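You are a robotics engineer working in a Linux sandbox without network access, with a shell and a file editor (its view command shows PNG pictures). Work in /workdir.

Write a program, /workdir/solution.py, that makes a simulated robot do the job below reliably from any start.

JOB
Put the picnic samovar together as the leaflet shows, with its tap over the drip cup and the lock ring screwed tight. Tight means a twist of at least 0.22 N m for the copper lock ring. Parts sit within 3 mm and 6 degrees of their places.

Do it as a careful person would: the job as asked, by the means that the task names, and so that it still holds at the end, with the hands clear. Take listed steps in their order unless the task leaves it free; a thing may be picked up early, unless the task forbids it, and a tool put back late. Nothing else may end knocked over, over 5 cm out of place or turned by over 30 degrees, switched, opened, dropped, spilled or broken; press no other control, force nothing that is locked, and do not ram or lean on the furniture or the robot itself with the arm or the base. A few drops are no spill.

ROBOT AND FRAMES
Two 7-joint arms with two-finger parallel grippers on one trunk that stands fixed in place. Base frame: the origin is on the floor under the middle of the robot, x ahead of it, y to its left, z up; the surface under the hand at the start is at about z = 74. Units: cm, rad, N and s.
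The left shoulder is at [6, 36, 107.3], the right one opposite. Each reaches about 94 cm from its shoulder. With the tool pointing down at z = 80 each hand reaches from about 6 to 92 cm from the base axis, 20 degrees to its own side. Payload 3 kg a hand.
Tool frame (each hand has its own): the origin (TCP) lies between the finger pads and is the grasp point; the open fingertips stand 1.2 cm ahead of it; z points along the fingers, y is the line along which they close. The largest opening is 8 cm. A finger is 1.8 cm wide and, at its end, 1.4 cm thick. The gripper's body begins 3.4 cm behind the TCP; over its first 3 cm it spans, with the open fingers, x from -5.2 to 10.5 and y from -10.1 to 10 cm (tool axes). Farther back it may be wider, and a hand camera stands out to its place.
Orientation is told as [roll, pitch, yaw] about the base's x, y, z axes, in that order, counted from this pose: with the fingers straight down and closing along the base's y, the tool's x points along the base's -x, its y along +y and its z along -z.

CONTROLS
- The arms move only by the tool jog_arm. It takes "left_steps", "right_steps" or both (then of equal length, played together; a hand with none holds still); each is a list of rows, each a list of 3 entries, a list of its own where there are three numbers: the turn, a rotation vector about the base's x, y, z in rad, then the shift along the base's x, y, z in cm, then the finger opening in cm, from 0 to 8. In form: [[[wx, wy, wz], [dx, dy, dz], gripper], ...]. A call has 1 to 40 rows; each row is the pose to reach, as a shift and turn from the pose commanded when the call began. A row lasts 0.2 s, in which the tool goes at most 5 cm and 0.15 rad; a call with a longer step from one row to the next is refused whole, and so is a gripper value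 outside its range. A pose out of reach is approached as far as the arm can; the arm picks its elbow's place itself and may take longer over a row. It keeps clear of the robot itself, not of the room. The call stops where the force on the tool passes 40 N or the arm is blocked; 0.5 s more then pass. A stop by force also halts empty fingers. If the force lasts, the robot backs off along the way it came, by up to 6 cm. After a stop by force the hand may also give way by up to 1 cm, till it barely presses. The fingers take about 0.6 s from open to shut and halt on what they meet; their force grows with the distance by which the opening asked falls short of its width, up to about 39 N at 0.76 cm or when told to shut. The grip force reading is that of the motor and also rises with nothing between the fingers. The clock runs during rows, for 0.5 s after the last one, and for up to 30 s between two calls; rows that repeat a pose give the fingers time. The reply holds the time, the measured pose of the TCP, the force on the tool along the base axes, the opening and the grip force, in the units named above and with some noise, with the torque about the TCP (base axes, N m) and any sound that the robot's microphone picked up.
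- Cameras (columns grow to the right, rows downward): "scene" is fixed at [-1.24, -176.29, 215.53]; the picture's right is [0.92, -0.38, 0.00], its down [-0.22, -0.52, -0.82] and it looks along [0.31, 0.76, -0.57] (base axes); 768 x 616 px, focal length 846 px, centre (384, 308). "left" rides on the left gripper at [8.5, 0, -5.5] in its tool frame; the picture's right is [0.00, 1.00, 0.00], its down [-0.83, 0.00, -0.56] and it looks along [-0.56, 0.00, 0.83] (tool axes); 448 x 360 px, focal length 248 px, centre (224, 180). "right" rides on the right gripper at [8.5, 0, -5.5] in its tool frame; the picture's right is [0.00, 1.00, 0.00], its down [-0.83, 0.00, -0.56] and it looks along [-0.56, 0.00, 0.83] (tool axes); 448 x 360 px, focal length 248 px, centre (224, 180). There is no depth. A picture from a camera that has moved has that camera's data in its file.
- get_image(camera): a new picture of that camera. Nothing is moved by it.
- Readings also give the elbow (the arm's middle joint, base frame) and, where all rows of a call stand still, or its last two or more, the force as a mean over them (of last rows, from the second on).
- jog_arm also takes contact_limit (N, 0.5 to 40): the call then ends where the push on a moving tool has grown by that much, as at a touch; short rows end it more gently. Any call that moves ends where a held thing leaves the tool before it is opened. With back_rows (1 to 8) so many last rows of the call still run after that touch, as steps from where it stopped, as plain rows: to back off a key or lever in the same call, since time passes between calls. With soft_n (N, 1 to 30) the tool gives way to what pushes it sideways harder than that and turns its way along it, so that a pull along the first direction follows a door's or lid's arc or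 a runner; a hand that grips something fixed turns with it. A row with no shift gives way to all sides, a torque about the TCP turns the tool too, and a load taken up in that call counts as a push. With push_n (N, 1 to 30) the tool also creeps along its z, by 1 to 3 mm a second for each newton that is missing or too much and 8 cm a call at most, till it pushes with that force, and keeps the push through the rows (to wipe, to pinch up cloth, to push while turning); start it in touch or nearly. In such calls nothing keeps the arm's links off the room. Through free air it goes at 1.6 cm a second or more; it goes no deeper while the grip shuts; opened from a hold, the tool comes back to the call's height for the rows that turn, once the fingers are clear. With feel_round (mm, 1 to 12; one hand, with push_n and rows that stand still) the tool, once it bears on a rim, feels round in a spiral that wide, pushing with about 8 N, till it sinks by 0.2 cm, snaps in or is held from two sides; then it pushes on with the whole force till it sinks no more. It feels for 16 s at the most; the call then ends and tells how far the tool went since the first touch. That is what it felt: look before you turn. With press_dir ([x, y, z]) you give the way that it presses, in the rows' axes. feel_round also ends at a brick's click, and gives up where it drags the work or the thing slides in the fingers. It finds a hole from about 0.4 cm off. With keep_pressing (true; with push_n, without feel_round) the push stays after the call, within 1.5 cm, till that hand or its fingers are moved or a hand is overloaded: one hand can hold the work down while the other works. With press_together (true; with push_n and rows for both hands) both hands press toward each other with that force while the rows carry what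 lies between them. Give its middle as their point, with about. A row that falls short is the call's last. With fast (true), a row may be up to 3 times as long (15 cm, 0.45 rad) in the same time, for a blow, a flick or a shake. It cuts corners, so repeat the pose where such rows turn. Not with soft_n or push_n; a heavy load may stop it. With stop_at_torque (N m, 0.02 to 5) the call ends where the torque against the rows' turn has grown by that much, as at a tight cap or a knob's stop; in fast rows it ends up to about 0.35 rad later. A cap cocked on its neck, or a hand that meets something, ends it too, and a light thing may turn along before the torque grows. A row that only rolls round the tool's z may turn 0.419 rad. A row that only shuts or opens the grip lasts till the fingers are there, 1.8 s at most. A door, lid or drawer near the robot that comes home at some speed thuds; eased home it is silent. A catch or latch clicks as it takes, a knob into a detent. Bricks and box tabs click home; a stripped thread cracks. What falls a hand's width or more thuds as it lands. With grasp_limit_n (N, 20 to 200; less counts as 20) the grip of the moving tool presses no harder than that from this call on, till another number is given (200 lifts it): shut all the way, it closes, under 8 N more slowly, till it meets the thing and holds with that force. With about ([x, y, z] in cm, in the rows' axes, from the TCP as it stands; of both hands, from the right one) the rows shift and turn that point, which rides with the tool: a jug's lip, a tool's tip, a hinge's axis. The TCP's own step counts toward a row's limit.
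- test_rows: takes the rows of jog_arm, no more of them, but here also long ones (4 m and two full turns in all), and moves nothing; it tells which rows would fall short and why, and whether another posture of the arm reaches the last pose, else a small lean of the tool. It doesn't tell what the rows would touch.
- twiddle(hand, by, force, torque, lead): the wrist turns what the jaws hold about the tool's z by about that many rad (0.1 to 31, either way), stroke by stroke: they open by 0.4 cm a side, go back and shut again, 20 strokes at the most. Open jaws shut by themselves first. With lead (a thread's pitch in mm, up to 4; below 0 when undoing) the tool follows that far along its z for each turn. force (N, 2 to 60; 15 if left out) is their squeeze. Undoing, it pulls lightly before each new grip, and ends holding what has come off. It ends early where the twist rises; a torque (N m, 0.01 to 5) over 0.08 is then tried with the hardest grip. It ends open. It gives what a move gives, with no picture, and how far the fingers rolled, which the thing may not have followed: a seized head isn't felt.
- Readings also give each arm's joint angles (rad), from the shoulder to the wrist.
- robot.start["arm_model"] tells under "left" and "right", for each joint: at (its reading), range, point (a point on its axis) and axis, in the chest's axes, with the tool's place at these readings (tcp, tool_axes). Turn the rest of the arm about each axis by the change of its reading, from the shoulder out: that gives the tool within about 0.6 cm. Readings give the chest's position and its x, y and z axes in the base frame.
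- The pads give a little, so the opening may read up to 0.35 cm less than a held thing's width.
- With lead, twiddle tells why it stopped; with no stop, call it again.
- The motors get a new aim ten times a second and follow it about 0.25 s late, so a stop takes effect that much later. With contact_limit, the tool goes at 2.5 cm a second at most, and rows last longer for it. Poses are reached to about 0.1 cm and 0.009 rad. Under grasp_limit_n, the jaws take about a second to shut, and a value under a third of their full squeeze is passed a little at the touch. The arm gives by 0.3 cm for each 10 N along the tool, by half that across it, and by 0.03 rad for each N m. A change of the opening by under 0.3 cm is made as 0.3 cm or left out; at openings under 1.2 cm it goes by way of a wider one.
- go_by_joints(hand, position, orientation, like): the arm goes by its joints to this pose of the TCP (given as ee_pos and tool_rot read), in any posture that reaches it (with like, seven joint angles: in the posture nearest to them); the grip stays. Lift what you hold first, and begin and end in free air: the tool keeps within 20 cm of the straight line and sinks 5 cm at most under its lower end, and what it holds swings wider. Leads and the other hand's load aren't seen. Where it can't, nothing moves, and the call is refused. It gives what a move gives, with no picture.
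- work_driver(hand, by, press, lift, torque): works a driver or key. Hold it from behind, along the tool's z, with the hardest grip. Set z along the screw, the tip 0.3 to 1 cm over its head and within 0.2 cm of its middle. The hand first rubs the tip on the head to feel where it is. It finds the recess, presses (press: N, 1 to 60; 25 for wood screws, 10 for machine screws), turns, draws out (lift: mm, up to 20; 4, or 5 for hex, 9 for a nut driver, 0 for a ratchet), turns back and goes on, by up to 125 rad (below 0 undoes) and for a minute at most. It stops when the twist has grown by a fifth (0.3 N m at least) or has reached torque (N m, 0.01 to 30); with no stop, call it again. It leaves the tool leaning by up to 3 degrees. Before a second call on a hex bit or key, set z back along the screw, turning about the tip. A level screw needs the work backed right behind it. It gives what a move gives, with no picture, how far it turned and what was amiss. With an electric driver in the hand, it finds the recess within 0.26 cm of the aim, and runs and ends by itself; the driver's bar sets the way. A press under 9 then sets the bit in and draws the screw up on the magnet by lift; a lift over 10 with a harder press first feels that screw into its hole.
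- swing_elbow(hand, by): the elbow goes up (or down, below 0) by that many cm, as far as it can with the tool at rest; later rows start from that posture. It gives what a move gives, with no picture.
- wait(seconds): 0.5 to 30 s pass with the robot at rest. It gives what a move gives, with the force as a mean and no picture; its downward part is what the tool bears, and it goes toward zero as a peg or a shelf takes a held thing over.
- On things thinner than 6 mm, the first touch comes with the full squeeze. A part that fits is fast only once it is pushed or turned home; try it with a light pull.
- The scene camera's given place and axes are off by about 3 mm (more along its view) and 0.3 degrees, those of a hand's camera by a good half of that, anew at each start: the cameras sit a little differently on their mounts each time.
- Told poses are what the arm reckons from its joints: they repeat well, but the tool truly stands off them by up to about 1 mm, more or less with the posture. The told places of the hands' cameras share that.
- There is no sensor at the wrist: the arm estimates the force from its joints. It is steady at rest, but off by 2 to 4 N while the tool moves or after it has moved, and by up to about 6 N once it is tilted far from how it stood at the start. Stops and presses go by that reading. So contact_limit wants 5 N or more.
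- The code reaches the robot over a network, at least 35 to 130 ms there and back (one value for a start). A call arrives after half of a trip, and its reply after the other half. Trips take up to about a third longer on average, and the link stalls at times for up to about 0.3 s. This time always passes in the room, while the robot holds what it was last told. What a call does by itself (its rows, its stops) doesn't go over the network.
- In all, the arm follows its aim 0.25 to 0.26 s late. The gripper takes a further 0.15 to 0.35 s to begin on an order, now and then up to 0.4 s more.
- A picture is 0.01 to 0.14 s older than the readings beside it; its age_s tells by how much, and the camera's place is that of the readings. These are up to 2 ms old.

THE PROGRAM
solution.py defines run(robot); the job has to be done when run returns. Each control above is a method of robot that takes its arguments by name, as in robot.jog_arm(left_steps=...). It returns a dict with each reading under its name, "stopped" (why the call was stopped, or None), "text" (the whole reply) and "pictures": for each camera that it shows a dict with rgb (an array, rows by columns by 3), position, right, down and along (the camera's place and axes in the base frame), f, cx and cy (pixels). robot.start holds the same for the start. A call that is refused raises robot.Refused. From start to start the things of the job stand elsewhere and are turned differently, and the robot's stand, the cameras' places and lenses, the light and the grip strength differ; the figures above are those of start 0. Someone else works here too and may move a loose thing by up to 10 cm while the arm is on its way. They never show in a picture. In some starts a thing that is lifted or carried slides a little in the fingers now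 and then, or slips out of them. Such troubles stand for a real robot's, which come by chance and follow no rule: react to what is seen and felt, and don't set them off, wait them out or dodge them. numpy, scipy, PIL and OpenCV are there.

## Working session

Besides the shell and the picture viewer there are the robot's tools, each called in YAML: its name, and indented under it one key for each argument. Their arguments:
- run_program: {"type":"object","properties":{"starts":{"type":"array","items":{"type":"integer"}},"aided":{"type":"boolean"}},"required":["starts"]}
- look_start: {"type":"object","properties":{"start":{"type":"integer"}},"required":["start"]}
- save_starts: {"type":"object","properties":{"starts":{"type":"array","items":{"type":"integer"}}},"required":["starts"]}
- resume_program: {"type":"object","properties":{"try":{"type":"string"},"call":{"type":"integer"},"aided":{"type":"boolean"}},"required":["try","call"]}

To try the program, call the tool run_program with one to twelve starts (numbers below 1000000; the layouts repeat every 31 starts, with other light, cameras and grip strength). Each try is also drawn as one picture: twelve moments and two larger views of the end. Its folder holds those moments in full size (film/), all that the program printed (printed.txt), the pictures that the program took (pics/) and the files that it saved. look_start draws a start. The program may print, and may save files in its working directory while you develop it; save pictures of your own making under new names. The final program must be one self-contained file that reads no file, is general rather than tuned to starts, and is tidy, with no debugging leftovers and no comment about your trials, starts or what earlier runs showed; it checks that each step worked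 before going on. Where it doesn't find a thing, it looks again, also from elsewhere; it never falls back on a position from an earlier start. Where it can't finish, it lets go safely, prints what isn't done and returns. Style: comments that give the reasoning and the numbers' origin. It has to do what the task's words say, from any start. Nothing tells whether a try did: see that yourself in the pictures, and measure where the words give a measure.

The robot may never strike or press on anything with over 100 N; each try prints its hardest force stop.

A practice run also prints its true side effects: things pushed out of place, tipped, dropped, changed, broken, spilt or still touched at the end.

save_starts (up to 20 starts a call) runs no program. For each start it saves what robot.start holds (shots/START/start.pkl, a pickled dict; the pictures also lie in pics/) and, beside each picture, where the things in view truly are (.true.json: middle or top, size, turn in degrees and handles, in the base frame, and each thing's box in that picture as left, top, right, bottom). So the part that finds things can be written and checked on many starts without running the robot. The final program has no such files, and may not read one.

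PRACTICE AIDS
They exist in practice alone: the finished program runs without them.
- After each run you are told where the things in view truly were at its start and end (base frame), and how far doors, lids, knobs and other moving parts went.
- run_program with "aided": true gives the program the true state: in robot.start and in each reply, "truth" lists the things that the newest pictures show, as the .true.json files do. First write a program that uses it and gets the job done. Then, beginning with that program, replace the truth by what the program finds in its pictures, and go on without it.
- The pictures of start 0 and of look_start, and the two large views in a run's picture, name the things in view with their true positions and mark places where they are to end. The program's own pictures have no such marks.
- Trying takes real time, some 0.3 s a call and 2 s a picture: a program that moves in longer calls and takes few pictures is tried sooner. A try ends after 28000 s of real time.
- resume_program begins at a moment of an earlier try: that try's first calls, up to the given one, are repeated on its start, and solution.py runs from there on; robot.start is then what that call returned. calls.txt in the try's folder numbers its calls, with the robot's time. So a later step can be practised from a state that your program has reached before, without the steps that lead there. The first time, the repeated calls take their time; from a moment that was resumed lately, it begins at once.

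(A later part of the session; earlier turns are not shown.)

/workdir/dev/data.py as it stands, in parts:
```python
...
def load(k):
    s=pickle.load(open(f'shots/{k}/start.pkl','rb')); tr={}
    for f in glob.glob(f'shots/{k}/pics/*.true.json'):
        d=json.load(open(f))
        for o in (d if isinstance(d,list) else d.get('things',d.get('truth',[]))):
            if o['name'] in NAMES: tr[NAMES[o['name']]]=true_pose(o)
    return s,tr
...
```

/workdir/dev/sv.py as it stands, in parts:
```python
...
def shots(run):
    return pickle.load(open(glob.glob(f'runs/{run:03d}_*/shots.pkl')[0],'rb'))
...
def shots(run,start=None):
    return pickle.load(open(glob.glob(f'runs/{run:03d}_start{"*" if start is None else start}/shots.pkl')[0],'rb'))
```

```bash
cd /workdir && sed -n 351,700p src/g_job.py
```

```text
        def is_home():
            return (tool(0 * UP) - arm.pose)[:3, 3] @ way() < home

        def measure(slide):
            views.append(arm.look())
            self.locate_held(arm, views[-1])
            self.locate(part.on, views[-2:], slide, [(SHAPES[name], arm.pose @ arm.grip)])

        self.travel(arm, arm.within_reach(tool(part.entry + 3.5 * UP)))
        measure(0.2)
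        for attempt in range(3):
            arm.move(tool(part.entry + 0.9 * UP), step=1.0)
            measure(0.08)
            arm.move(tool(part.entry + start), step=0.5)
            for limit in (6, 10):
                arm.feel(tool(0.6 * inward + lift), limit)
                if is_home():
                    return
            if attempt:
                arm.move(arm.pose, rest=3, push_n=10, feel_round=3, press_dir=way().tolist())
                if is_home():
                    return
            arm.move(tool(part.entry + start), step=0.7, rest=0)
        raise Mishap(f"the {name} does not go into its seat")

    # ------------------------------------------------------------ the leaflet's steps

    def sight_in_seat(self, name, views, depth=0.0):
        """The pose in which the views show a part that should be in its seat, or that much deeper."""
        table, shape = self.table, SHAPES[name]
        self.locate(PARTS[name].on, views, 0.1)
        expected = upright(*(table.seat(name)[:3, 3] - depth * UP), heading_of(table.poses[name]))
        spread = [0.15, 0.15, 0.15, 0.02, 0.02, 1e-4 if shape.round else 0.4 / shape.radius]
        # Any jolt of the tank may spin the key, and a push of under 1 N at the tap turns the tank.
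        spins = {"key": ANY[:12], "tank": np.arange(-2, 3) * 0.1}.get(name, ONE)
        seen = max((fit(views, shape, expected @ upright(0, 0, 0, spin), spread, table.things(name)) for spin in spins),
                   key=weight)
        if not shows_in_seat(name, seen):
            raise Mishap(f"the {name} is not to be seen in its seat")
        return seen.pose

    def check_seat(self, name, views):
        """Makes sure that a part sits in its seat; tells by how much it is turned there."""
        table = self.table
        pose = self.sight_in_seat(name, views)
        if not table.imagine(**{name: pose}).in_seat(name):
            table.poses[name] = pose
            raise Mishap(f"the {name} sits off its seat")
        table.set(name, upright(*pose[:2, 3], table.seat(name)[2, 3], heading_of(pose)))
        return heading_of(table.off_seat(name))

    def square(self, name, look):
        """Checks a part in the views that look() gives, and turns it in its seat while it is askew."""
        for turns_left in (3, 2, 1, 0):
            askew = self.check_seat(name, look())
            if abs(askew) < ASKEW * (1 if turns_left else 2):
                return
            if turns_left:
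                self.turn_back(name, askew)
        raise Mishap(f"the {name} stays askew")

    def turn_back(self, name, askew):
        table = self.table
        if name == "tank" and "ring" in table.seated:  # which covers the chimney
            with self.tank_squared():
                return
        plan = table.plan(name, table.poses[name], self.arms)
        if plan.arm:
            self.hover(name, plan)
            self.grasp(name, plan)
            axis = frame((plan.arm.pose @ plan.arm.grip)[:3, 3])
            plan.arm.move(axis @ upright(0, 0, 0, -askew) @ inverse(axis) @ plan.arm.pose, step=0.5)
            self.let_go(plan.arm, table.seat(name)[2, 3])
        elif name == "key":
            self.sweep_key(np.sign(askew))

    def sweep_key(self, side):
        """Brings round a key that is turned by over 0.7 rad, where the palm would meet the tank in grasping it.

        The shut fingertips pass 0.85 cm in front of its axis, toward that side, and take the bow's front edge
        along till it is within 0.5 rad of square. At this lean their corner is 1.33 cm ahead of the TCP."""
        table = self.table
        start, end = (table.seat("key") @ tool_at((-0.85 - 1.33, side * y, 4.6), pitch=-0.45) for y in (-3, 1))
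        arm = min(self.arms, key=lambda arm: table.awkwardness(arm, start, 0, table.things(), 0))
        self.park(self.other(arm))
        self.travel(arm, start @ frame((0, 0, -4)), opening=0)
        for pose in (start, end):
            if arm.feel(pose):
                raise Mishap("the fingers met something beside the key")
        arm.move(end @ frame((0, 0, -4)), step=1.5)

    def inspect(self, name, arm):
        """The key's thin bow shows its heading only from the side; the tank's shows best beside the foot's."""
        if name == "key":
            self.square(name, lambda: self.circle(SHAPES[name], self.table.poses[name], (-1, 1)))
        elif name == "tank":
            self.square(name, lambda: [self.front_view(arm)])
        elif name == "pot":
            self.square(name, lambda: self.circle(SHAPES[name], self.table.poses[name], [0]))
        else:
            self.check_seat(name, [arm.look()] if arm else self.circle(SHAPES[name], self.table.poses[name], [0]))

    def stand_foot(self):
        """Shifts the foot, if it stands where the hands would lack room or reach."""
        table = self.table
        if self.site is None or apart(SHAPES["foot"], self.site, table.poses["foot"]) > 1.5:
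            site = table.site(self.arms)
            if not table.imagine(set(table.loose()) - {"foot"}).plan("foot", site, self.arms).arm:
                self.draw_foot(site)
                site = table.site(self.arms)
            if apart(SHAPES["foot"], site, table.poses["foot"]) > 0.5:
                self.shift("foot", site)
                arm = min(self.arms, key=lambda arm: np.linalg.norm((arm.pose - site)[:2, 3]))
                self.locate("foot", [self.front_view(arm)], 0.3)
            self.site = table.poses["foot"]

    def draw_foot(self, site):
        """Slides a foot whose socket is out of reach lengthwise toward its site, the fingertips in the cup's ring."""
        table = self.table
        length = min(-(inverse(table.poses["foot"]) @ site)[0, 3], 11)
        if length < 2 or "cup" in table.seated:
            return

        def tool(lean, height):
            tips = table.seat("cup")[:3, 3] + UP * (height + 0.9 * abs(np.sin(lean)))
            return tool_at(tips, 0, lean) @ frame((0, 0, -1.2))

        arm, lean = min(itertools.product(self.arms, LEANS), key=lambda way: 10 * abs(way[1])
                        + table.awkwardness(way[0], tool(way[1], 1), 0, table.things(), 4))
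        self.park(self.other(arm))
        self.travel(arm, arm.within_reach(tool(lean, 5)), opening=0)
        self.locate("foot", [arm.look()], 0.3)
        arm.move(tool(lean, 1), step=1.0)
        arm.feel(tool(lean, -0.5))
        # Without the push the arm's give would lift the fingertips out of the ring, in which they have 1 cm of play.
        pull = -table.poses["foot"][:3, 0]
        arm.move(shifted(arm.pose, length * pull), step=0.3, push_n=6)
        table.poses["foot"] = shifted(table.poses["foot"], (length - 1) * pull)
        self.survey()

    def stand_up(self, name):
        """Sets a toppled part upright. One that lies upside down needs a first round to get onto its side."""
        for _ in range(4):
            if not self.table.toppled(name):
                return
            self.shift(name, None)
        raise Mishap(f"the {name} won't stand up")

    def assemble(self, name):
        table, arm = self.table, None
        if name not in table.poses:
            self.survey()
        if "tank" not in table.seated:  # till then the foot can still be taken by its socket
            self.stand_foot()
        if name != "foot":
            if not (table.in_seat(name) and (name == "key" or abs(heading_of(table.off_seat(name))) < 0.3)):
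                if name != "key":  # which hardly stands by itself, and goes from where it lies into the tap
                    self.stand_up(name)
                plan = self.take(name, table.seat(name))
                arm = plan.arm
                self.put(arm, plan.goal)
                self.let_go(arm, table.seat(name)[2, 3])
            self.inspect(name, arm)
        table.seated.append(name)

    def hold_tank(self, arm, grasp, ahead):
        """Turns the tank by the handle on this arm's side till its tap is over the cup, or that many rad past it.

        The fingers then stay 0.2 cm off the handle's ends. So they bar the tank from turning, but don't strain
        it in its socket, from which it would come free with a jolt."""
        table = self.table
        self.travel(arm, table.poses["tank"] @ grasp @ frame((0, 0, -6)), opening=8)
        self.locate("tank", [arm.look()], 0.25)
        tool = table.poses["tank"] @ grasp
        arm.move(tool @ frame((0, 0, -3)), step=1.5, rest=0)
        if arm.feel(tool, 8) and np.linalg.norm((tool - arm.pose)[:3, 3]) > 0.6:
            raise Mishap("the fingers met something at the tank's handle")
        arm.fingers_to(HANDLE_LENGTH - 0.36)  # which presses with about 19 N
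        if abs(arm.width - HANDLE_LENGTH) > 0.2:
            raise Mishap("the fingers missed the tank's handle")
        square = upright(*table.poses["tank"][:3, 3], heading_of(table.poses["foot"]) + ahead)
        arm.move(square @ grasp, step=0.3)
        table.set("tank", square)
        arm.fingers_to(HANDLE_LENGTH + 0.45)

    @contextlib.contextmanager
    def tank_squared(self, ahead=0.0):
        """Has one hand square the tank and keep it so; gives the arm that is left for the ring, and the holding one."""
        cost, arm, holder, handle = self.table.plan_twist(self.arms)
        if cost == np.inf:
            raise Mishap("the hands have no room at the tank")
        self.park(arm)
        try:
            self.hold_tank(holder, handle, ahead)
            yield arm, holder
        finally:
            holder.fingers_to(8)
            holder.move(holder.pose @ frame((0, 0, -6)), step=1.5, rest=0)
            self.park(holder)

    def twist(self, arm):
        """Winds the ring a little farther and lets go; tells by how much the wrist's torque fell with that."""
        arm.move(arm.pose @ upright(0, 0, 0, 0.08), step=0.3, rest=3)  # half of it takes up the give of arms and pads
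        wound = arm.torque[2]
        arm.fingers_to(6.5)
        return wound - arm.torque[2]

    def screw(self, arm, holder):
        """Turns the ring down in strokes of the wrist, till it takes the twist.

        The lid is a hard stop, and a fast stroke into it would jolt the loose parts out of their seats. So the
        last rad is slow, and the grip so light that the pads slip by 0.7 N m. The torque that the joints
        tell is off by up to 0.3 N m in motion, so a stop only counts once twist() has borne it out at rest."""
        table, lead, start = self.table, RING_PITCH / (2 * np.pi), 0
        first = arm.bearing(table.poses["ring"]) + arm.sign * np.mean(arm.TWIST) + STROKE / 2

        def tool(angle, height=0.0):
            return tool_at(table.poses["ring"][:3, 3] + PARTS["ring"].hold + UP * height, first - angle)

        self.travel(arm, arm.within_reach(tool(0, 6)), opening=7.5)
        try:
            self.locate("ring", [arm.look()], 0.1, holder.things())
            arm.move(tool(0, 2), step=1.5)
            arm.feel(tool(0), 8)
            for squeeze in [20] * 12 + [200] * 6:  # the thread's three turns take six strokes; 200 is no limit
                arm.move(arm.pose, opening=0, rest=2, grasp_limit_n=squeeze)
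                if abs(arm.width - PARTS["ring"].width) > 0.35:
                    raise Mishap("the fingers missed the lock ring")
                left = (table.poses["ring"][2, 3] - table.seat("ring")[2, 3] + RING_TRAVEL) / lead
                fast = left > 1.5
                angles = np.linspace(start, min(STROKE, start + left - 1) if fast else STROKE, 5)[1:]
                pace = dict(step=10, fast=True, stop_at_torque=0.5) if fast else dict(step=1.3, stop_at_torque=0.25)
                stopped = arm.move(*(tool(angle, -lead * (angle - start)) for angle in angles), **pace)
                tight = stopped and self.twist(arm) > TWIST
                end = first - arm.angles(arm.pose)[0]
                table.poses["ring"] = shifted(table.poses["ring"], -UP * lead * min(end - start, left))
                if tight:
                    return
                if (start := end) > STROKE - 0.5:
                    arm.fingers_to(7.5)
                    arm.move(*(tool(angle) for angle in np.linspace(end, 0, 5)[1:]), step=4.5)
                    start = 0
            raise Mishap("the lock ring does not come tight")
        finally:
            arm.move(arm.pose, opening=7.5, rest=2, grasp_limit_n=200)
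            arm.move(shifted(arm.pose, UP * 0.5), arm.within_reach(shifted(arm.pose, UP * 6)), step=1.5)

    def tighten(self):
        """Screws the ring down with one hand, while the other keeps the tank from turning along."""
        table = self.table
        self.check_seat("tank", [self.front_view(None)])
        # The twist will take the tank back by 0.06 rad: its handle's play between the fingers, and the arm's give.
        with self.tank_squared(ahead=0.06) as (arm, holder):
            self.screw(arm, holder)
        if self.sight_in_seat("ring", [arm.look()], RING_TRAVEL)[2, 3] > table.seat("ring")[2, 3] - RING_TRAVEL / 2:
            raise Mishap("the lock ring has not come down on the lid")
        self.tight = True
        self.recheck_tap()

    def recheck_tap(self):
        """Whatever shakes the tank may turn it, or jolt its key round or out."""
        self.inspect("tank", None)
        self.table.reopen("key")

    def review(self):
        """A last look at the whole samovar, from where the hand is well clear of it."""
        table = self.table
        shape, foot = table.samovar(), table.poses["foot"]
        view = self.view_from(foot @ tool_at((-25, 0, 28), pitch=-0.5))
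        if fit([view], shape, foot, resting(shape, foot, 0.3), table.things(*PARTS)).support < DOUBTFUL:
            raise Mishap("the samovar no longer looks as it was put together")
        self.watch(view, PARTS, DOUBTFUL)

    # ------------------------------------------------------------ the whole

    def free_hands(self):
        """Sets down what a hand still holds, if need be right where it is, and raises the hands off the work."""
        for arm in self.arms:
            with contextlib.suppress(Mishap):
                if arm.held:
                    self.put_back(arm)
            if arm.held:
                arm.held = None
                with contextlib.suppress(Mishap):
                    arm.feel(at_height(arm.pose, TABLE))
                arm.fingers_to(min(arm.width + 2, 8))
            with contextlib.suppress(Mishap):
                rise = np.clip(TABLE + 30 - arm.pose[2, 3], 0, 12)
                arm.move(shifted(arm.pose, UP * min(rise, 1)), arm.within_reach(shifted(arm.pose, UP * rise)), step=2.0)

    def take_stock(self):
        """Looks round after a mishap, and opens the steps of those parts again that a falling one may have knocked."""
        table = self.table
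        self.survey()
        name = table.due()
        if name in ("pot", "cover") and np.linalg.norm(table.off_seat(name)[:3, 3]) > 4:
            table.reopen(PARTS[name].on)
        if "tank" not in table.seated:
            table.reopen("cup")
        elif self.tight:
            self.recheck_tap()

    def open_steps(self):
        """The leaflet's steps that are still to do, as (words, method)."""
        for name in PARTS:
            if name not in self.table.seated:
                yield f"placing the {name}", functools.partial(self.assemble, name)
            if name == "ring" and not self.tight:
                yield "tightening the lock ring", self.tighten

    def run(self):
        """Does the first open step till none is left. After a mishap it frees the hands and takes stock first."""
        mishaps, unsure = collections.Counter(), False
        while steps := list(self.open_steps()):
            words, step = steps[0]
            try:
                (self.take_stock if unsure else step)()
                unsure = False
            except (Mishap, self.robot.Refused) as mishap:
                mishaps[words] += 1
                if mishaps[words] == TRIES:
                    raise
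                print(f"{mishap}; trying again")
                self.free_hands()
                unsure = True
        self.review()


def run(robot):
    job = Job(robot)
    try:
        job.run()
    except Exception as trouble:  # whatever it is, the hands have to let go safely
        undone = ", ".join(words for words, _ in job.open_steps()) or "the last check"
        print(f"Not done: {undone} ({trouble})")
        with contextlib.suppress(Mishap, robot.Refused):
            job.free_hands()
            for arm in job.arms:
                job.park(arm)
```

```bash
cd /workdir && sed -n 440,660p runs/052_start101/log.txt | cut -c1-190 | grep -v "^.*FIT.*sup 0\.[0-2]" | head -150; ls runs/052_start101 | head -20; ls runs/052_start101/pics | wc -l
```

```text
[207   365]     fit tank [53] s0.15 sup 0.54 sh 0.66 n590 [72.97  5.11 79.16] h0.2 t0.3 d[-0.05  0.01 -0.04] ERR [ 0.   -0.09 -0.04] h0.2 tt0
[207   365]     fit tank [53] s0.15 sup 0.33 sh 0.65 n579 [73.06  5.13 79.1 ] h10.7 t0.2 d[ 0.04  0.03 -0.1 ] ERR [ 0.09 -0.07 -0.1 ] h10.7 tt0
[207   365] CHECK_SEAT tank off [-0.03 -0.03  0.  ] askew 1.0
[208   369]   jog_ l 10  [45.87, 39.92, 104.91] [0.0, -0.004, -0.002] F [0.5, -1.0, 0.6] w 8.0 0.1  
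[209   370]   jog_ l 2  [46.1, 40.07, 105.06] [0.002, 0.007, 0.007] F [-1.1, -0.8, -0.4] w 8.0 0.0  
[209   370] HOLD_TANK right  
[210   374]   jog_ r 16  [72.96, -7.97, 92.05] [0.003, -1.099, 1.564] F [-0.5, 3.0, -2.4] w 7.97 0.0  
[211   375]   jog_ r 2  [72.98, -8.15, 91.61] [0.005, -1.099, 1.562] F [0.0, 3.3, -0.2] w 7.97 0.0  
[212   375]   look 54 right
[212   375]     fit tank [54] s0.25 sup 0.56 sh 0.85 n466 [72.99  5.2  79.18] h1.0 t0.0 d[-0.03  0.11 -0.02] ERR [ 0.02 -0.   -0.02] h1.0 tt0
[213   377]   jog_ r 3  [73.23, -5.26, 90.21] [-0.011, -1.1, 1.599] F [-1.1, 3.5, -0.1] w 7.97 0.0  
[214   379]   jog_ r 8 {'contact_limit': 8} [73.1, -2.63, 88.74] [-0.011, -1.1, 1.599] F [0.5, 2.6, 0.0] w 7.97 0.1  
[215   380]   jog_ r 3  [73.12, -2.64, 88.75] [0.009, -1.098, 1.581] F [0.1, 0.6, -0.5] w 5.7 21.2  
[216   382]   jog_ r 4  [73.26, -2.59, 88.8] [-0.001, -1.1, 1.612] F [-1.5, 3.1, -0.9] w 5.66 20.8  
[217   384]   jog_ r 3  [73.28, -2.58, 88.83] [-0.001, -1.1, 1.612] F [-0.3, 3.3, -1.0] w 6.08 0.1  
[218   387]   jog_ l 12  [73.08, 5.28, 100.48] [0.003, -0.002, 0.892] F [-1.6, -0.7, 0.5] w 7.49 0.0  
[219   389]   jog_ l 2  [72.97, 5.04, 100.45] [0.003, -0.002, 0.892] F [-1.4, 0.5, -0.2] w 7.49 0.0  
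[220   389]   look 55 left
[220   389]     fit ring [55] s0.1 sup 0.80 sh 0.73 n130 [73.02  5.22 93.14] h-43.5 t0.0 d[0.01 0.02 0.04] ERR [0.02 0.02 0.04] h0.0 tt0
[221   391]   jog_ l 4  [72.98, 5.27, 96.41] [-0.003, 0.005, 0.9] F [-0.9, -0.6, 0.0] w 7.49 0.0  
[222   392]   jog_ l 5 {'contact_limit': 8} [73.04, 5.21, 94.49] [-0.004, -0.007, 0.892] F [0.4, 0.3, 0.7] w 7.49 0.0  
[223   395]   jog_ l 3 {'grasp_limit_n': 20} [73.01, 5.22, 94.5] [-0.002, -0.007, 0.892] F [0.1, 0.3, 0.9] w 5.54 16.5  
[224   398]   jog_ l 15 {'fast': True, 'stop_at_torque': 0.5} [73.01, 5.2, 94.36] [0.0, 0.007, 3.075] F [-1.0, 0.9, 3.1] w 5.5 21.1  
[225   400]   jog_ l 3  [73.02, 5.21, 94.26] [0.0, 0.007, 3.075] F [-1.4, -0.7, 0.3] w 7.52 0.0  
[226   407]   jog_ l 32  [73.08, 5.27, 94.33] [0.0, -0.003, 0.895] F [0.0, -0.2, 0.4] w 7.52 0.0  
[227   410]   jog_ l 3 {'grasp_limit_n': 20} [73.06, 5.28, 94.33] [0.0, -0.003, 0.894] F [0.1, 0.1, 0.5] w 5.57 20.8  
[228   414]   jog_ l 15 {'fast': True, 'stop_at_torque': 0.5} [72.96, 5.18, 94.21] [0.0, 0.002, 3.079] F [-1.9, 0.3, 1.0] w 5.57 21.2  
[229   416]   jog_ l 3  [72.96, 5.18, 94.21] [0.0, 0.002, 3.079] F [-0.9, 0.4, 1.0] w 7.46 0.0  
[230   423]   jog_ l 32  [73.06, 5.2, 94.19] [-0.005, -0.002, 0.89] F [-1.0, 0.0, 0.8] w 7.46 0.1  
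[231   426]   jog_ l 3 {'grasp_limit_n': 20} [73.04, 5.23, 94.2] [-0.003, -0.002, 0.895] F [-1.6, 0.6, 0.8] w 5.57 17.0  
[232   431]   jog_ l 15 {'fast': True, 'stop_at_torque': 0.5} [73.0, 5.19, 94.1] [0.002, 0.003, 3.075] F [-0.9, -1.1, 2.9] w 5.57 20.8  
[233   432]   jog_ l 3  [73.0, 5.19, 94.1] [0.002, 0.003, 3.075] F [-0.8, -0.9, 0.5] w 7.46 0.1  
[234   439]   jog_ l 32  [73.01, 5.26, 93.98] [0.0, -0.007, 0.892] F [-0.4, 0.4, -0.8] w 7.46 0.1  
[235   442]   jog_ l 3 {'grasp_limit_n': 20} [73.05, 5.23, 94.01] [0.0, -0.007, 0.893] F [-0.9, 0.7, 0.2] w 5.54 16.4  
[236   446]   jog_ l 15 {'fast': True, 'stop_at_torque': 0.5} [73.07, 5.23, 93.73] [0.0, 0.0, 3.079] F [0.1, -0.6, -2.4] w 5.41 20.2  
[237   448]   jog_ l 3  [73.06, 5.2, 93.92] [0.0, 0.0, 3.079] F [-1.7, 0.2, 0.3] w 7.49 0.0  
[238   456]   jog_ l 32  [73.01, 5.19, 93.93] [0.002, 0.001, 0.897] F [-0.8, -0.1, 1.3] w 7.49 0.1  
[239   459]   jog_ l 3 {'grasp_limit_n': 20} [73.0, 5.17, 93.98] [-0.005, 0.0, 0.89] F [1.2, -1.1, 2.2] w 5.5 20.5  
[240   461]   jog_ l 6 {'fast': True, 'stop_at_torque': 0.5} [73.05, 5.35, 93.9] [0.01, 0.002, -0.555] F [1.8, -1.0, 2.3] w 5.47 19.3  
[241   462]   jog_ l 3 {'grasp_limit_n': 20} [73.05, 5.35, 93.9] [0.01, 0.002, -0.555] F [1.5, -0.9, 2.2] w 5.47 20.5  
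[242   472]   jog_ l 40 {'stop_at_torque': 0.25} [73.07, 5.22, 93.91] [0.0, 0.004, -1.761] F [0.0, 1.7, 0.5] w 5.41 16.5 stopped in row 33 (left hand): the torque grew by the amount asked; t
[243   475]   jog_ l 12  [73.17, 5.2, 93.88] [0.0, 0.0, -1.824] F [3.8, -1.9, -0.4] w 5.38 20.9  
[244   477]   jog_ l 3  [73.21, 5.2, 93.88] [-0.002, 0.002, -1.817] F [-0.2, -0.1, -0.1] w 6.5 0.1  
[244   477] TWIST 0.52
[245   478]   jog_ l 3 {'grasp_limit_n': 200} [73.21, 5.2, 93.88] [-0.002, 0.002, -1.817] F [-0.1, -0.1, -0.2] w 7.49 0.0  
[246   480]   jog_ l 6  [73.09, 5.2, 99.83] [-0.004, 0.002, -1.841] F [0.4, -0.6, -0.1] w 7.49 0.1  
[247   482]   jog_ r 3  [73.15, -2.54, 88.83] [-0.002, -1.1, 1.613] F [-0.1, 3.3, 0.6] w 7.97 0.0  
[248   484]   jog_ r 5  [73.35, -7.93, 91.52] [0.0, -1.099, 1.611] F [-1.4, 2.9, -1.1] w 7.97 0.0  
[249   488]   jog_ r 17  [45.91, -39.95, 105.04] [-0.004, -0.004, -0.002] F [0.6, 1.1, 1.3] w 7.97 0.0  
[250   489]   jog_ r 2  [46.1, -39.98, 105.01] [0.006, -0.002, 0.0] F [0.0, 0.4, 1.9] w 7.97 0.0  
[251   489]   look 56 left
[251   489]     fit tank [56] s0.1 sup 0.44 sh 0.53 n455 [73.16  5.08 79.18] h1.4 t0.0 d[ 0.16 -0.14 -0.02] ERR [-0.01 -0.02 -0.02] h3.4 tt0
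[251   489]     fit ring [56] s0.15 sup 0.76 sh 0.65 n116 [73.16  5.08 92.47] h-44.4 t0.4 d[ 0.   -0.   -0.03] ERR [-0.04 -0.02 -0.03] h0.0 tt0
[251   489] INSPECT tank 
[252   493]   jog_ l 16  [60.19, 5.29, 101.08] [0.005, 0.0, -0.017] F [-0.3, 0.5, -0.1] w 8.0 0.0  
[253   494]   jog_ l 2  [60.23, 5.42, 100.96] [0.003, 0.002, -0.019] F [-0.7, -0.3, -0.3] w 8.0 0.1  
[254   494]   look 57 left
[254   494]     fit foot [57] s0.1 sup 0.61 sh 0.47 n456 [73.31  5.08 73.97] h-0.5 t0.0 d[ 0.13 -0.03 -0.03] ERR [ 0.23 -0.12 -0.03] h-0.5 tt0
[254   494]     fit tank [57] s0.15 sup 0.59 sh 0.65 n584 [73.2   4.98 79.12] h-2.3 t0.7 d[-0.11 -0.11 -0.08] ERR [ 0.03 -0.12 -0.08] h-0.3 tt0
[254   494]     fit tank [57] s0.15 sup 0.59 sh 0.65 n587 [73.21  5.   79.12] h-2.1 t0.5 d[-0.11 -0.09 -0.08] ERR [ 0.04 -0.1  -0.08] h-0.1 tt0
[254   494]     fit tank [57] s0.15 sup 0.56 sh 0.66 n578 [73.08  5.04 79.17] h-1.9 t1.0 d[-0.24 -0.04 -0.03] ERR [-0.09 -0.06 -0.03] h0.1 tt0
[254   494]     fit tank [57] s0.15 sup 0.37 sh 0.64 n571 [73.26  5.04 79.16] h5.4 t0.3 d[-0.05 -0.04 -0.04] ERR [ 0.09 -0.06 -0.04] h7.4 tt0
[254   494]     fit tank [57] s0.15 sup 0.30 sh 0.65 n571 [73.23  5.05 79.09] h11.2 t0.3 d[-0.08 -0.03 -0.11] ERR [ 0.07 -0.05 -0.11] h13.2 tt0
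[254   494] CHECK_SEAT tank off [-0.03 -0.03  0.  ] askew -1.8
[254   494] INSPECT key 
[255   497]   jog_ l 9  [63.69, 5.34, 97.13] [-0.003, -0.002, -1.005] F [-1.0, 0.4, -0.5] w 8.0 0.1  
[256   498]   jog_ l 2  [63.65, 5.29, 96.28] [-0.003, 0.0, -0.997] F [-0.8, -0.2, 1.1] w 8.0 0.1  
[257   498]   look 58 left
[258   502]   jog_ l 17  [63.71, 5.34, 97.39] [-0.002, 0.002, 1.0] F [-0.4, 0.7, -0.5] w 8.0 0.0  
[259   503]   jog_ l 2  [63.64, 5.32, 96.24] [-0.002, 0.001, 0.997] F [-0.2, -0.8, 1.2] w 8.0 0.1  
[260   503]   look 59 left
[260   503]     fit tank [58, 59] s0.1 sup 0.53 sh 0.58 n973 [73.13  5.09 79.21] h-1.8 t0.0 d[-0.06  0.11  0.01] ERR [-0.03 -0.01  0.01] h0.2 tt0
[260   503]     fit key [58, 59] s0.15 sup 0.29 sh 0.84 n141 [64.48  5.48 81.73] h175.8 t0.2 d[-0.15  0.12 -0.07] ERR [-1.02 -0.72 -0.77] h-172.2 tt31
[260   503]     fit key [58, 59] s0.15 sup 0.21 sh 0.83 n139 [64.42  5.42 81.7 ] h-178.6 t0.1 d[-0.21  0.06 -0.1 ] ERR [-1.08 -0.78 -0.8 ] h-166.6 tt31
[260   503]     fit key [58, 59] s0.15 sup 0.25 sh 0.84 n142 [64.34  5.32 81.79] h-159.2 t0.3 d[-0.29 -0.04 -0.01] ERR [-1.16 -0.88 -0.71] h-147.2 tt31
[260   503]     fit key [58, 59] s0.15 sup 0.21 sh 0.84 n150 [64.46  5.41 81.7 ] h-131.2 t0.5 d[-0.17  0.05 -0.1 ] ERR [-1.04 -0.79 -0.8 ] h-119.2 tt31
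[260   503]     fit key [58, 59] s0.15 sup 0.22 sh 0.84 n139 [64.45  5.34 81.77] h-113.7 t0.5 d[-0.18 -0.02 -0.03] ERR [-1.05 -0.86 -0.73] h-101.7 tt31
[260   503]     fit key [58, 59] s0.15 sup 0.25 sh 0.80 n133 [64.67  5.14 81.56] h-109.4 t0.6 d[ 0.04 -0.22 -0.24] ERR [-0.83 -1.06 -0.94] h-97.4 tt31
[260   503]     fit key [58, 59] s0.15 sup 0.26 sh 0.81 n131 [64.67  5.2  81.69] h-104.7 t0.3 d[ 0.05 -0.16 -0.11] ERR [-0.83 -1.   -0.81] h-92.7 tt31
[260   503]     fit key [58, 59] s0.15 sup 0.28 sh 0.86 n143 [64.72  5.37 81.9 ] h-81.2 t0.5 d[0.09 0.01 0.1 ] ERR [-0.78 -0.83 -0.6 ] h-69.2 tt31
[260   503]     fit key [58, 59] s0.15 sup 0.28 sh 0.86 n155 [64.73  5.34 81.9 ] h-56.8 t0.4 d[ 0.1  -0.02  0.1 ] ERR [-0.77 -0.86 -0.6 ] h-44.8 tt31
[260   503]     fit key [58, 59] s0.15 sup 0.27 sh 0.86 n150 [64.74  5.39 81.84] h-32.8 t0.1 d[0.11 0.03 0.04] ERR [-0.76 -0.81 -0.66] h-20.8 tt31
[260   503]     fit key [58, 59] s0.15 sup 0.30 sh 0.87 n147 [64.72  5.53 81.68] h-27.5 t0.2 d[ 0.09  0.18 -0.12] ERR [-0.78 -0.67 -0.82] h-15.5 tt31
[260   503]     fit key [58, 59] s0.15 sup 0.27 sh 0.86 n145 [64.73  5.52 81.66] h-21.2 t0.4 d[ 0.1   0.16 -0.14] ERR [-0.77 -0.68 -0.84] h-9.2 tt31
[260   503] MISHAP in check_seat the key is not to be seen in its seat
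[260   503] MISHAP in inspect the key is not to be seen in its seat
[260   503] FREE_HANDS
[261   506]   jog_ l 5  [63.62, 5.35, 104.01] [0.005, 0.0, 0.997] F [0.2, -0.1, 0.2] w 8.0 0.0  
[262   507]   jog_ r 2  [46.09, -39.99, 105.01] [0.006, -0.002, 0.0] F [0.2, 0.9, 1.8] w 7.97 0.0  
[262   507] TAKE_STOCK
[262   507] SURVEY
[263   510]   jog_ l 11  [45.99, 39.95, 105.06] [-0.002, 0.0, -0.002] F [-0.6, 0.1, 0.5] w 8.0 0.0  
[264   511]   jog_ l 2  [46.04, 40.03, 104.94] [-0.002, 0.0, -0.002] F [-0.9, 0.3, 0.0] w 8.0 0.0  
[265   512]   jog_ r 5  [60.03, -31.99, 103.95] [0.003, 0.009, 0.0] F [-1.4, -0.2, 1.4] w 7.97 0.1  
[266   514]   jog_ r 2  [60.01, -32.02, 104.03] [-0.004, -0.002, 0.0] F [-1.5, -0.6, 1.3] w 7.97 0.1  
[267   514]   look 60 right
[268   516]   jog_ l 5  [60.01, 30.09, 104.07] [0.007, 0.0, 0.007] F [-1.7, -1.1, 0.1] w 8.0 0.1  
[269   518]   jog_ l 2  [60.04, 29.92, 103.89] [-0.003, 0.0, -0.003] F [-0.2, 0.2, 1.4] w 8.0 0.0  
[270   518]   look 61 left
[271   521]   jog_ r 5  [46.11, -39.95, 105.0] [-0.004, -0.002, 0.0] F [-0.7, 0.7, -0.6] w 7.97 0.0  
[272   522]   jog_ r 2  [45.91, -40.08, 105.0] [0.005, -0.002, 0.0] F [-0.1, 0.6, 0.0] w 7.97 0.1  
[273   525]   jog_ l 8  [59.95, 0.96, 104.06] [0.0, 0.0, 0.0] F [0.3, 0.2, -0.2] w 8.0 0.1  
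[274   526]   jog_ l 2  [60.05, 0.95, 103.97] [-0.002, 0.0, 0.0] F [-0.6, 0.0, 0.6] w 8.0 0.0  
[275   526]   look 62 left
[275   526]     search ? 60 0.67 [ 75.74 -27.28  73.88] h-3.4 t0.0
[275   526]     search ? 61 0.64 [73.61 38.74 74.05] h-4.9 t0.0
[275   526]     search ? 62 0.60 [ 75.86 -27.36  74.07] h176.9 t0.0
[275   526]     fit tray [60, 61, 62] s0.4 sup 0.49 sh 1.00 n1996 [ 76.22 -27.38  73.97] h176.4 t0.0 d[ 0.48 -0.06 -0.03] 
[275   526]     fit tray [60, 61, 62] s0.4 sup 0.56 sh 1.00 n1742 [73.56 38.07 74.05] h175.0 t0.0 d[-0.02  0.03  0.05] 
[275   526]     fit tray [60, 61, 62] s0.4 sup 0.46 sh 1.00 n2000 [ 76.29 -27.41  73.92] h-3.5 t0.0 d[ 0.55 -0.12  0.03] 
[275   526]     fit tray [60, 61, 62] s0.4 sup 0.56 sh 1.00 n1742 [73.57 38.07 74.05] h-4.9 t0.0 d[-0.04 -0.67  0.  ] 
[275   526]     fit tray [60, 61, 62] s0.4 sup 0.48 sh 1.00 n1997 [ 76.29 -27.4   73.96] h176.6 t0.0 d[ 0.42 -0.04 -0.12] 
[275   526]     fit stack [60, 61, 62] s0.4 sup 0.54 sh 0.97 n3779 [73.24  5.1  74.06] h-0.4 t0.0 d[ 0.07 -0.02  0.06] 
[275   526]     fit pot [60, 61, 62] s0.2 sup 0.55 sh 1.00 n907 [ 79.62 -21.74  74.66] h-3.2 t0.0 d[0.01 0.01 0.06] ERR [-0.17 -0.04  0.06] h-0.2 tt0
[275   526]     fit cover [60, 61, 62] s0.2 sup 0.85 sh 1.00 n120 [ 65.79 -34.33  74.63] h0.0 t0.0 d[0.03 0.01 0.03] ERR [-0.21  0.07  0.03] h0.0 tt0
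[275   526]     fit crown [60, 61, 62] s0.2 sup 0.65 sh 1.00 n438 [ 74.22 -35.34  74.72] h-0.0 t0.0 d[-0.    0.    0.12] ERR [-0.28  0.06  0.12] h0.0 tt0
[275   526]     fit key [60, 61, 62] s0.2 sup 0.25 sh 0.81 n123 [64.39  5.53 81.74] h175.4 t0.0 d[-0.31  0.22 -0.06] ERR [-1.11 -0.67 -0.76] h-172.6 tt31
[276   533]   jog_ r 6  [64.04, -51.99, 103.97] [0.002, 0.005, 0.002] F [-1.4, 0.9, 0.1] w 7.97 0.0  
[277   534]   jog_ r 2  [63.92, -52.04, 103.99] [0.0, -0.005, 0.0] F [-0.7, 1.1, 0.5] w 7.97 0.0  
[278   534]   look 63 right
[279   538]   jog_ l 14  [63.97, 52.09, 104.04] [-0.005, 0.002, -0.002] F [-1.3, -1.3, 1.1] w 8.0 0.0  
[280   539]   jog_ l 2  [63.97, 51.98, 104.0] [0.007, 0.002, -0.002] F [-0.5, 0.3, 1.0] w 8.0 0.0  
[281   539]   look 64 left
[282   542]   jog_ r 10  [70.01, -15.98, 104.02] [-0.005, -0.004, -0.004] F [0.4, -0.2, 0.0] w 7.97 0.1  
[283   543]   jog_ r 2  [70.01, -15.91, 104.01] [0.004, 0.005, 0.005] F [-0.1, 0.1, 1.1] w 7.97 0.0  
[284   543]   look 65 right
[285   546]   jog_ r 9  [45.92, -39.97, 104.93] [-0.002, -0.005, 0.0] F [0.4, 0.3, 1.2] w 7.97 0.0  
[286   547]   jog_ r 2  [46.08, -40.15, 105.07] [0.004, 0.007, 0.0] F [-0.4, 0.9, 0.8] w 7.97 0.1  
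[287   549]   jog_ l 10  [70.04, 16.03, 103.94] [0.005, -0.003, 0.005] F [-0.5, 0.9, -0.5] w 8.0 0.1  
[288   550]   jog_ l 2  [70.01, 15.96, 104.04] [-0.005, -0.005, 0.003] F [-0.7, 0.4, 0.0] w 8.0 0.0  
[289   550]   look 66 left
[290   554]   jog_ l 9  [46.06, 39.95, 104.98] [0.0, 0.005, 0.0] F [-1.9, -0.3, -0.2] w 8.0 0.1  
[291   555]   jog_ l 2  [45.91, 40.08, 105.04] [0.0, 0.004, 0.0] F [-1.2, -0.3, -0.8] w 8.0 0.0  
[292   559]   jog_ r 8  [49.96, -12.02, 103.98] [-0.005, -0.004, -0.003] F [-0.1, -0.4, 0.4] w 7.97 0.0  
[293   560]   jog_ r 2  [50.03, -11.95, 103.99] [0.002, 0.004, 0.003] F [0.0, -1.2, 0.0] w 7.97 0.0  
[294   560]   look 67 right
[295   563]   jog_ r 8  [45.94, -40.01, 105.03] [0.0, -0.002, -0.002] F [-0.3, 0.3, 0.9] w 7.97 0.0  
[296   564]   jog_ r 2  [46.06, -39.97, 105.03] [-0.002, 0.0, -0.004] F [-0.9, -0.2, 0.8] w 7.97 0.0  
[297   566]   jog_ l 8  [49.96, 11.93, 103.97] [0.0, -0.004, -0.007] F [-1.2, 1.3, 0.2] w 8.0 0.1  
[298   567]   jog_ l 2  [50.07, 12.1, 104.06] [-0.002, -0.004, 0.0] F [-0.7, 0.1, -0.5] w 8.0 0.1  
[299   567]   look 68 left
[299   567] STUDY key
[300   570]   jog_ l 10  [61.11, 5.24, 99.5] [-0.002, 0.005, -1.101] F [-1.0, 0.2, 0.1] w 8.0 0.0  
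[301   571]   jog_ l 5  [61.21, 5.35, 93.49] [0.002, -0.003, -1.098] F [-1.8, 1.5, 0.9] w 8.0 0.2  
[302   571]   look 69 left
[303   572]   jog_ l 1  [61.19, 5.36, 94.29] [0.002, -0.003, -1.098] F [-0.6, 0.1, 0.2] w 8.0 0.1  
[304   575]   jog_ l 10  [62.69, 5.34, 91.44] [-0.002, -0.001, 0.007] F [-1.4, 0.6, 0.5] w 8.0 0.1  
[305   576]   jog_ l 2  [62.66, 5.32, 90.5] [0.007, -0.002, -0.006] F [-0.7, -0.7, 0.7] w 8.0 0.1  
[306   576]   look 70 left
[307   577]   jog_ l 1  [62.76, 5.31, 91.15] [0.007, -0.002, -0.006] F [-1.0, 0.7, -0.7] w 8.0 0.1  
calls.txt
film
film.png
log.txt
pics
printed.txt
shots.pkl
solution.py
210
```

```bash
cd /workdir && cat dev/tail.py | head -120; python - <<'E'
import pickle
s=pickle.load(open('runs/052_start101/shots.pkl','rb'))
print(type(s), len(s), type(s[0]), (s[0].keys() if isinstance(s[0],dict) else [type(x) for x in s[0]]))
E
```

```text
# ======== development instrumentation (not part of the final program)
import pickle, time, traceback
np.set_printoptions(suppress=True, precision=2, linewidth=220)
_LOG = open("log.txt", "w"); _SHOTS = []; _SPY = []; _TRUTH = {}; _T0 = time.time(); _ST = {"t": 0, "n": 0}
_NAMES={'samovar foot':'foot','ash drawer':'drawer','samovar tank':'tank','iron grate':'grate','samovar ring lid':'lid','tap key':'key','brass drip cup':'cup','samovar crown':'crown','blue china cover':'cover','blue china pot':'pot','copper lock ring':'ring'}
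_OFF={'foot':(4.18,0),'drawer':(0,-1.87),'tank':(2.87,0),'pot':(0,-0.2)}
def _log(*a): print(f"[{_ST['n']:3d} {_ST['t']:5.0f}]", *a, file=_LOG, flush=True)
def _truth(r):
    for o in r.get("truth") or []:
        if o["name"] in _NAMES:
            n=_NAMES[o["name"]]; _TRUTH[n]=(upright(o['centre'][0],o['centre'][1],o['foot_top_z'][0],np.radians(o['yaw']+90))@frame((*_OFF.get(n,(0,0)),0)),o['tilt'],_ST['n'])
def _p(pose): return f"{pose[:3,3]} h{np.degrees(heading_of(pose)):.1f} t{np.degrees(tilt_of(pose)):.1f}"
class _Robot:
    def __init__(s, r): s._r = r; s.start = r.start; s.Refused = r.Refused
    def __getattr__(s, k):
        f = getattr(s._r, k)
        def call(**kw):
            r = f(**kw); _ST["n"] += 1; _ST["t"] = r.get("time", _ST["t"]); _truth(r)
            if k == "test_rows": _log("  test", r["text"][:90].replace("\n", " "))
            elif k != "get_image":
                h = kw.get("hand") or ("left" if "left_steps" in kw else "right")
                extra = [l for l in r["text"].split("\n") if l and not l.startswith(("left", "right", "chest", "time", "stopped"))]
                _log(" ", k[:4], h[0], len(kw.get(h + "_steps", [])), {a: b for a, b in kw.items() if "steps" not in a and a != "hand"} or "", r[h + "_ee_pos"], r[h + "_tool_rot"], "F", r[h + "_contact_force"], "w", r[h + "_width"], r[h + "_gripper_force"], (r["stopped"] or "")[:150], str(extra or "")[:400], *[f"{n}={np.degrees(heading_of(_TRUTH[n][0])):.0f}{_TRUTH[n][0][:3,3]}t{_TRUTH[n][1]}" for n in _SPY if n in _TRUTH and _TRUTH[n][2] == _ST["n"]])
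            return r
        return call
_look = Arm.look
def _mylook(self):
    got = {}; real = self.robot
    class Tap:
        def get_image(_, **kw): got["r"] = real.get_image(**kw); return got["r"]
    self.robot = Tap(); v = _look(self); self.robot = real
    v.index = len(_SHOTS)
    _SHOTS.append(dict(picture=got["r"]["pictures"][self.side], cam=self.side, tool=self.pose.copy(), width=self.width, mount=np.median(self.mounts or [np.zeros(3)], 0), held=self.held, grip=None if self.grip is None else self.grip.copy(), poses={k: p.copy() for k, p in _JOB[0].table.poses.items()}, trays=list(_JOB[0].table.trays), stands=list(_JOB[0].table.stands), seated=list(_JOB[0].table.seated), truth={n: t for n, t in _TRUTH.items() if t[2] == _ST["n"]}, call=_ST["n"], fits=[]))
    _log("  look", v.index, self.side); return v
Arm.look = _mylook
_fit = fit; _QUIET = [0]; _WATCH = []
def fit(views, shape, expected, spread, others=(), about=None):
    seen = _fit(views, shape, expected, spread, others, about)
    if _WATCH and seen.share > 0.2: _WATCH.append(f"{next(n for n, s in SHAPES.items() if s is shape)}:{seen.support:.2f}/{seen.share:.1f}")
    if not _QUIET[0]:
        n = next((n for n, s in SHAPES.items() if s is shape), "tray" if shape is TRAY else "key" if shape is KEY_IN_STAND else "stack")
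        t = _TRUTH.get(n); e = f"ERR {seen.pose[:3,3]-t[0][:3,3]} h{np.degrees(wrap(heading_of(seen.pose)-heading_of(t[0])))*(not shape.round):.1f} tt{t[1]}" if t and t[2] >= _ST["n"] - 1 else ""
        _log(f"    fit {n}{'*' if about is not None else ''} {[v.index for v in views]} s{spread[0]} sup {seen.support:.2f} sh {seen.share:.2f} n{seen.length} {_p(seen.pose)} d{(seen.pose-expected)[:3,3]}", e)
        _SHOTS[views[-1].index]["fits"].append((n, seen.pose, seen.support))
    return seen
def _quiet(f):
    def g(*a, **k):
        _QUIET[0] += 1
        try: r = f(*a, **k)
        finally: _QUIET[0] -= 1
        if f.__name__ == "search" and r[0] > 0.3: _log("    search", next((n for n, s in SHAPES.items() if s is a[1]), "?"), a[0].index, f"{r[0]:.2f}", _p(r[1]))
        return r
    return g
search = _quiet(search); righted = _quiet(righted)
def _wrap(cls, name, show=None):
    f = getattr(cls, name)
    def g(self, *a, **k):
        if not show: _log(name.upper(), *[x if isinstance(x, str) else getattr(x, "side", "") for x in a])
        try: r = f(self, *a, **k)
        except Mishap as e: _log("MISHAP in", name, e); raise
        if show: _log(name.upper(), show(a, r))
        return r
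    setattr(cls, name, g)
for _n in "survey grasp put let_go put_back hold_tank draw_foot take_stock turn_back tighten shift inspect stand_up sweep_key review free_hands".split(): _wrap(Job, _n)
_wrap(Job, "check_seat", lambda a, r: f"{a[0]} off {_JOB[0].table.off_seat(a[0])[:3,3]} askew {np.degrees(r):.1f}")
_study = Job.study
def _mystudy(self, name, views):
    _log("STUDY", name); t0 = time.time(); _study(self, name, views); p = self.table.poses.get(name); t = _TRUTH.get(name)
    _log("STUDIED", name, "NOT FOUND" if p is None else _p(p), f"{time.time()-t0:.0f}s", "TRUE", t and (t[0][:3,3], t[1], t[2]))
Job.study = _mystudy
_watch = Job.watch
def _mywatch(self, view, *a):
    _QUIET[0] += 1; _WATCH[:] = [1]
    try: _watch(self, view, *a)
    finally: _QUIET[0] -= 1; _log("    watch", *_WATCH[1:]); _WATCH[:] = []
Job.watch = _mywatch
_plan = Table.plan
def _myplan(self, name, seat, arms, **k):
    r = _plan(self, name, seat, arms, **k)
    if self is _JOB[0].table: _log(f"PLAN {name} cost {r[0]:.1f} {r[1].side} grasp {r[1].angles(self.poses[name]@r[2])} w{r.width} put {r[1].angles(r.goal@r[2])} goal {_p(r.goal)}" if r[1] else f"PLAN {name} none")
    return r
Table.plan = _myplan
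_wrap(Table, "aside", lambda a, r: r[0] + ("" if r[1] is None else _p(r[1])))
_wrap(Job, "twist", lambda a, r: round(r, 2))
_wrap(Table, "site", lambda a, r: _p(r))
_wrap(Table, "way_out", lambda a, r: r)
_JOB = [None]; _init = Job.__init__
def _myinit(self, robot): _JOB[0] = self; _init(self, robot)
Job.__init__ = _myinit
_jrun = Job.run
def _myjrun(self):
    try: _jrun(self)
    except Mishap: raise
    except Exception: traceback.print_exc(file=_LOG); print(traceback.format_exc()[-600:]); raise
Job.run = _myjrun
_run = run
def run(robot):
    _truth(robot.start)
    try: _run(_Robot(robot))
    except Exception: traceback.print_exc(file=_LOG); print(traceback.format_exc()[-600:])
    _log("END", round(time.time() - _T0), "s real"); pickle.dump(_SHOTS, open("shots.pkl", "wb")); print("calls", _ST["n"], "time", _ST["t"], "pictures", len(_SHOTS))
<class 'list'> 102 <class 'dict'> dict_keys(['picture', 'cam', 'tool', 'width', 'mount', 'held', 'grip', 'poses', 'trays', 'stands', 'seated', 'truth', 'call', 'fits'])
```

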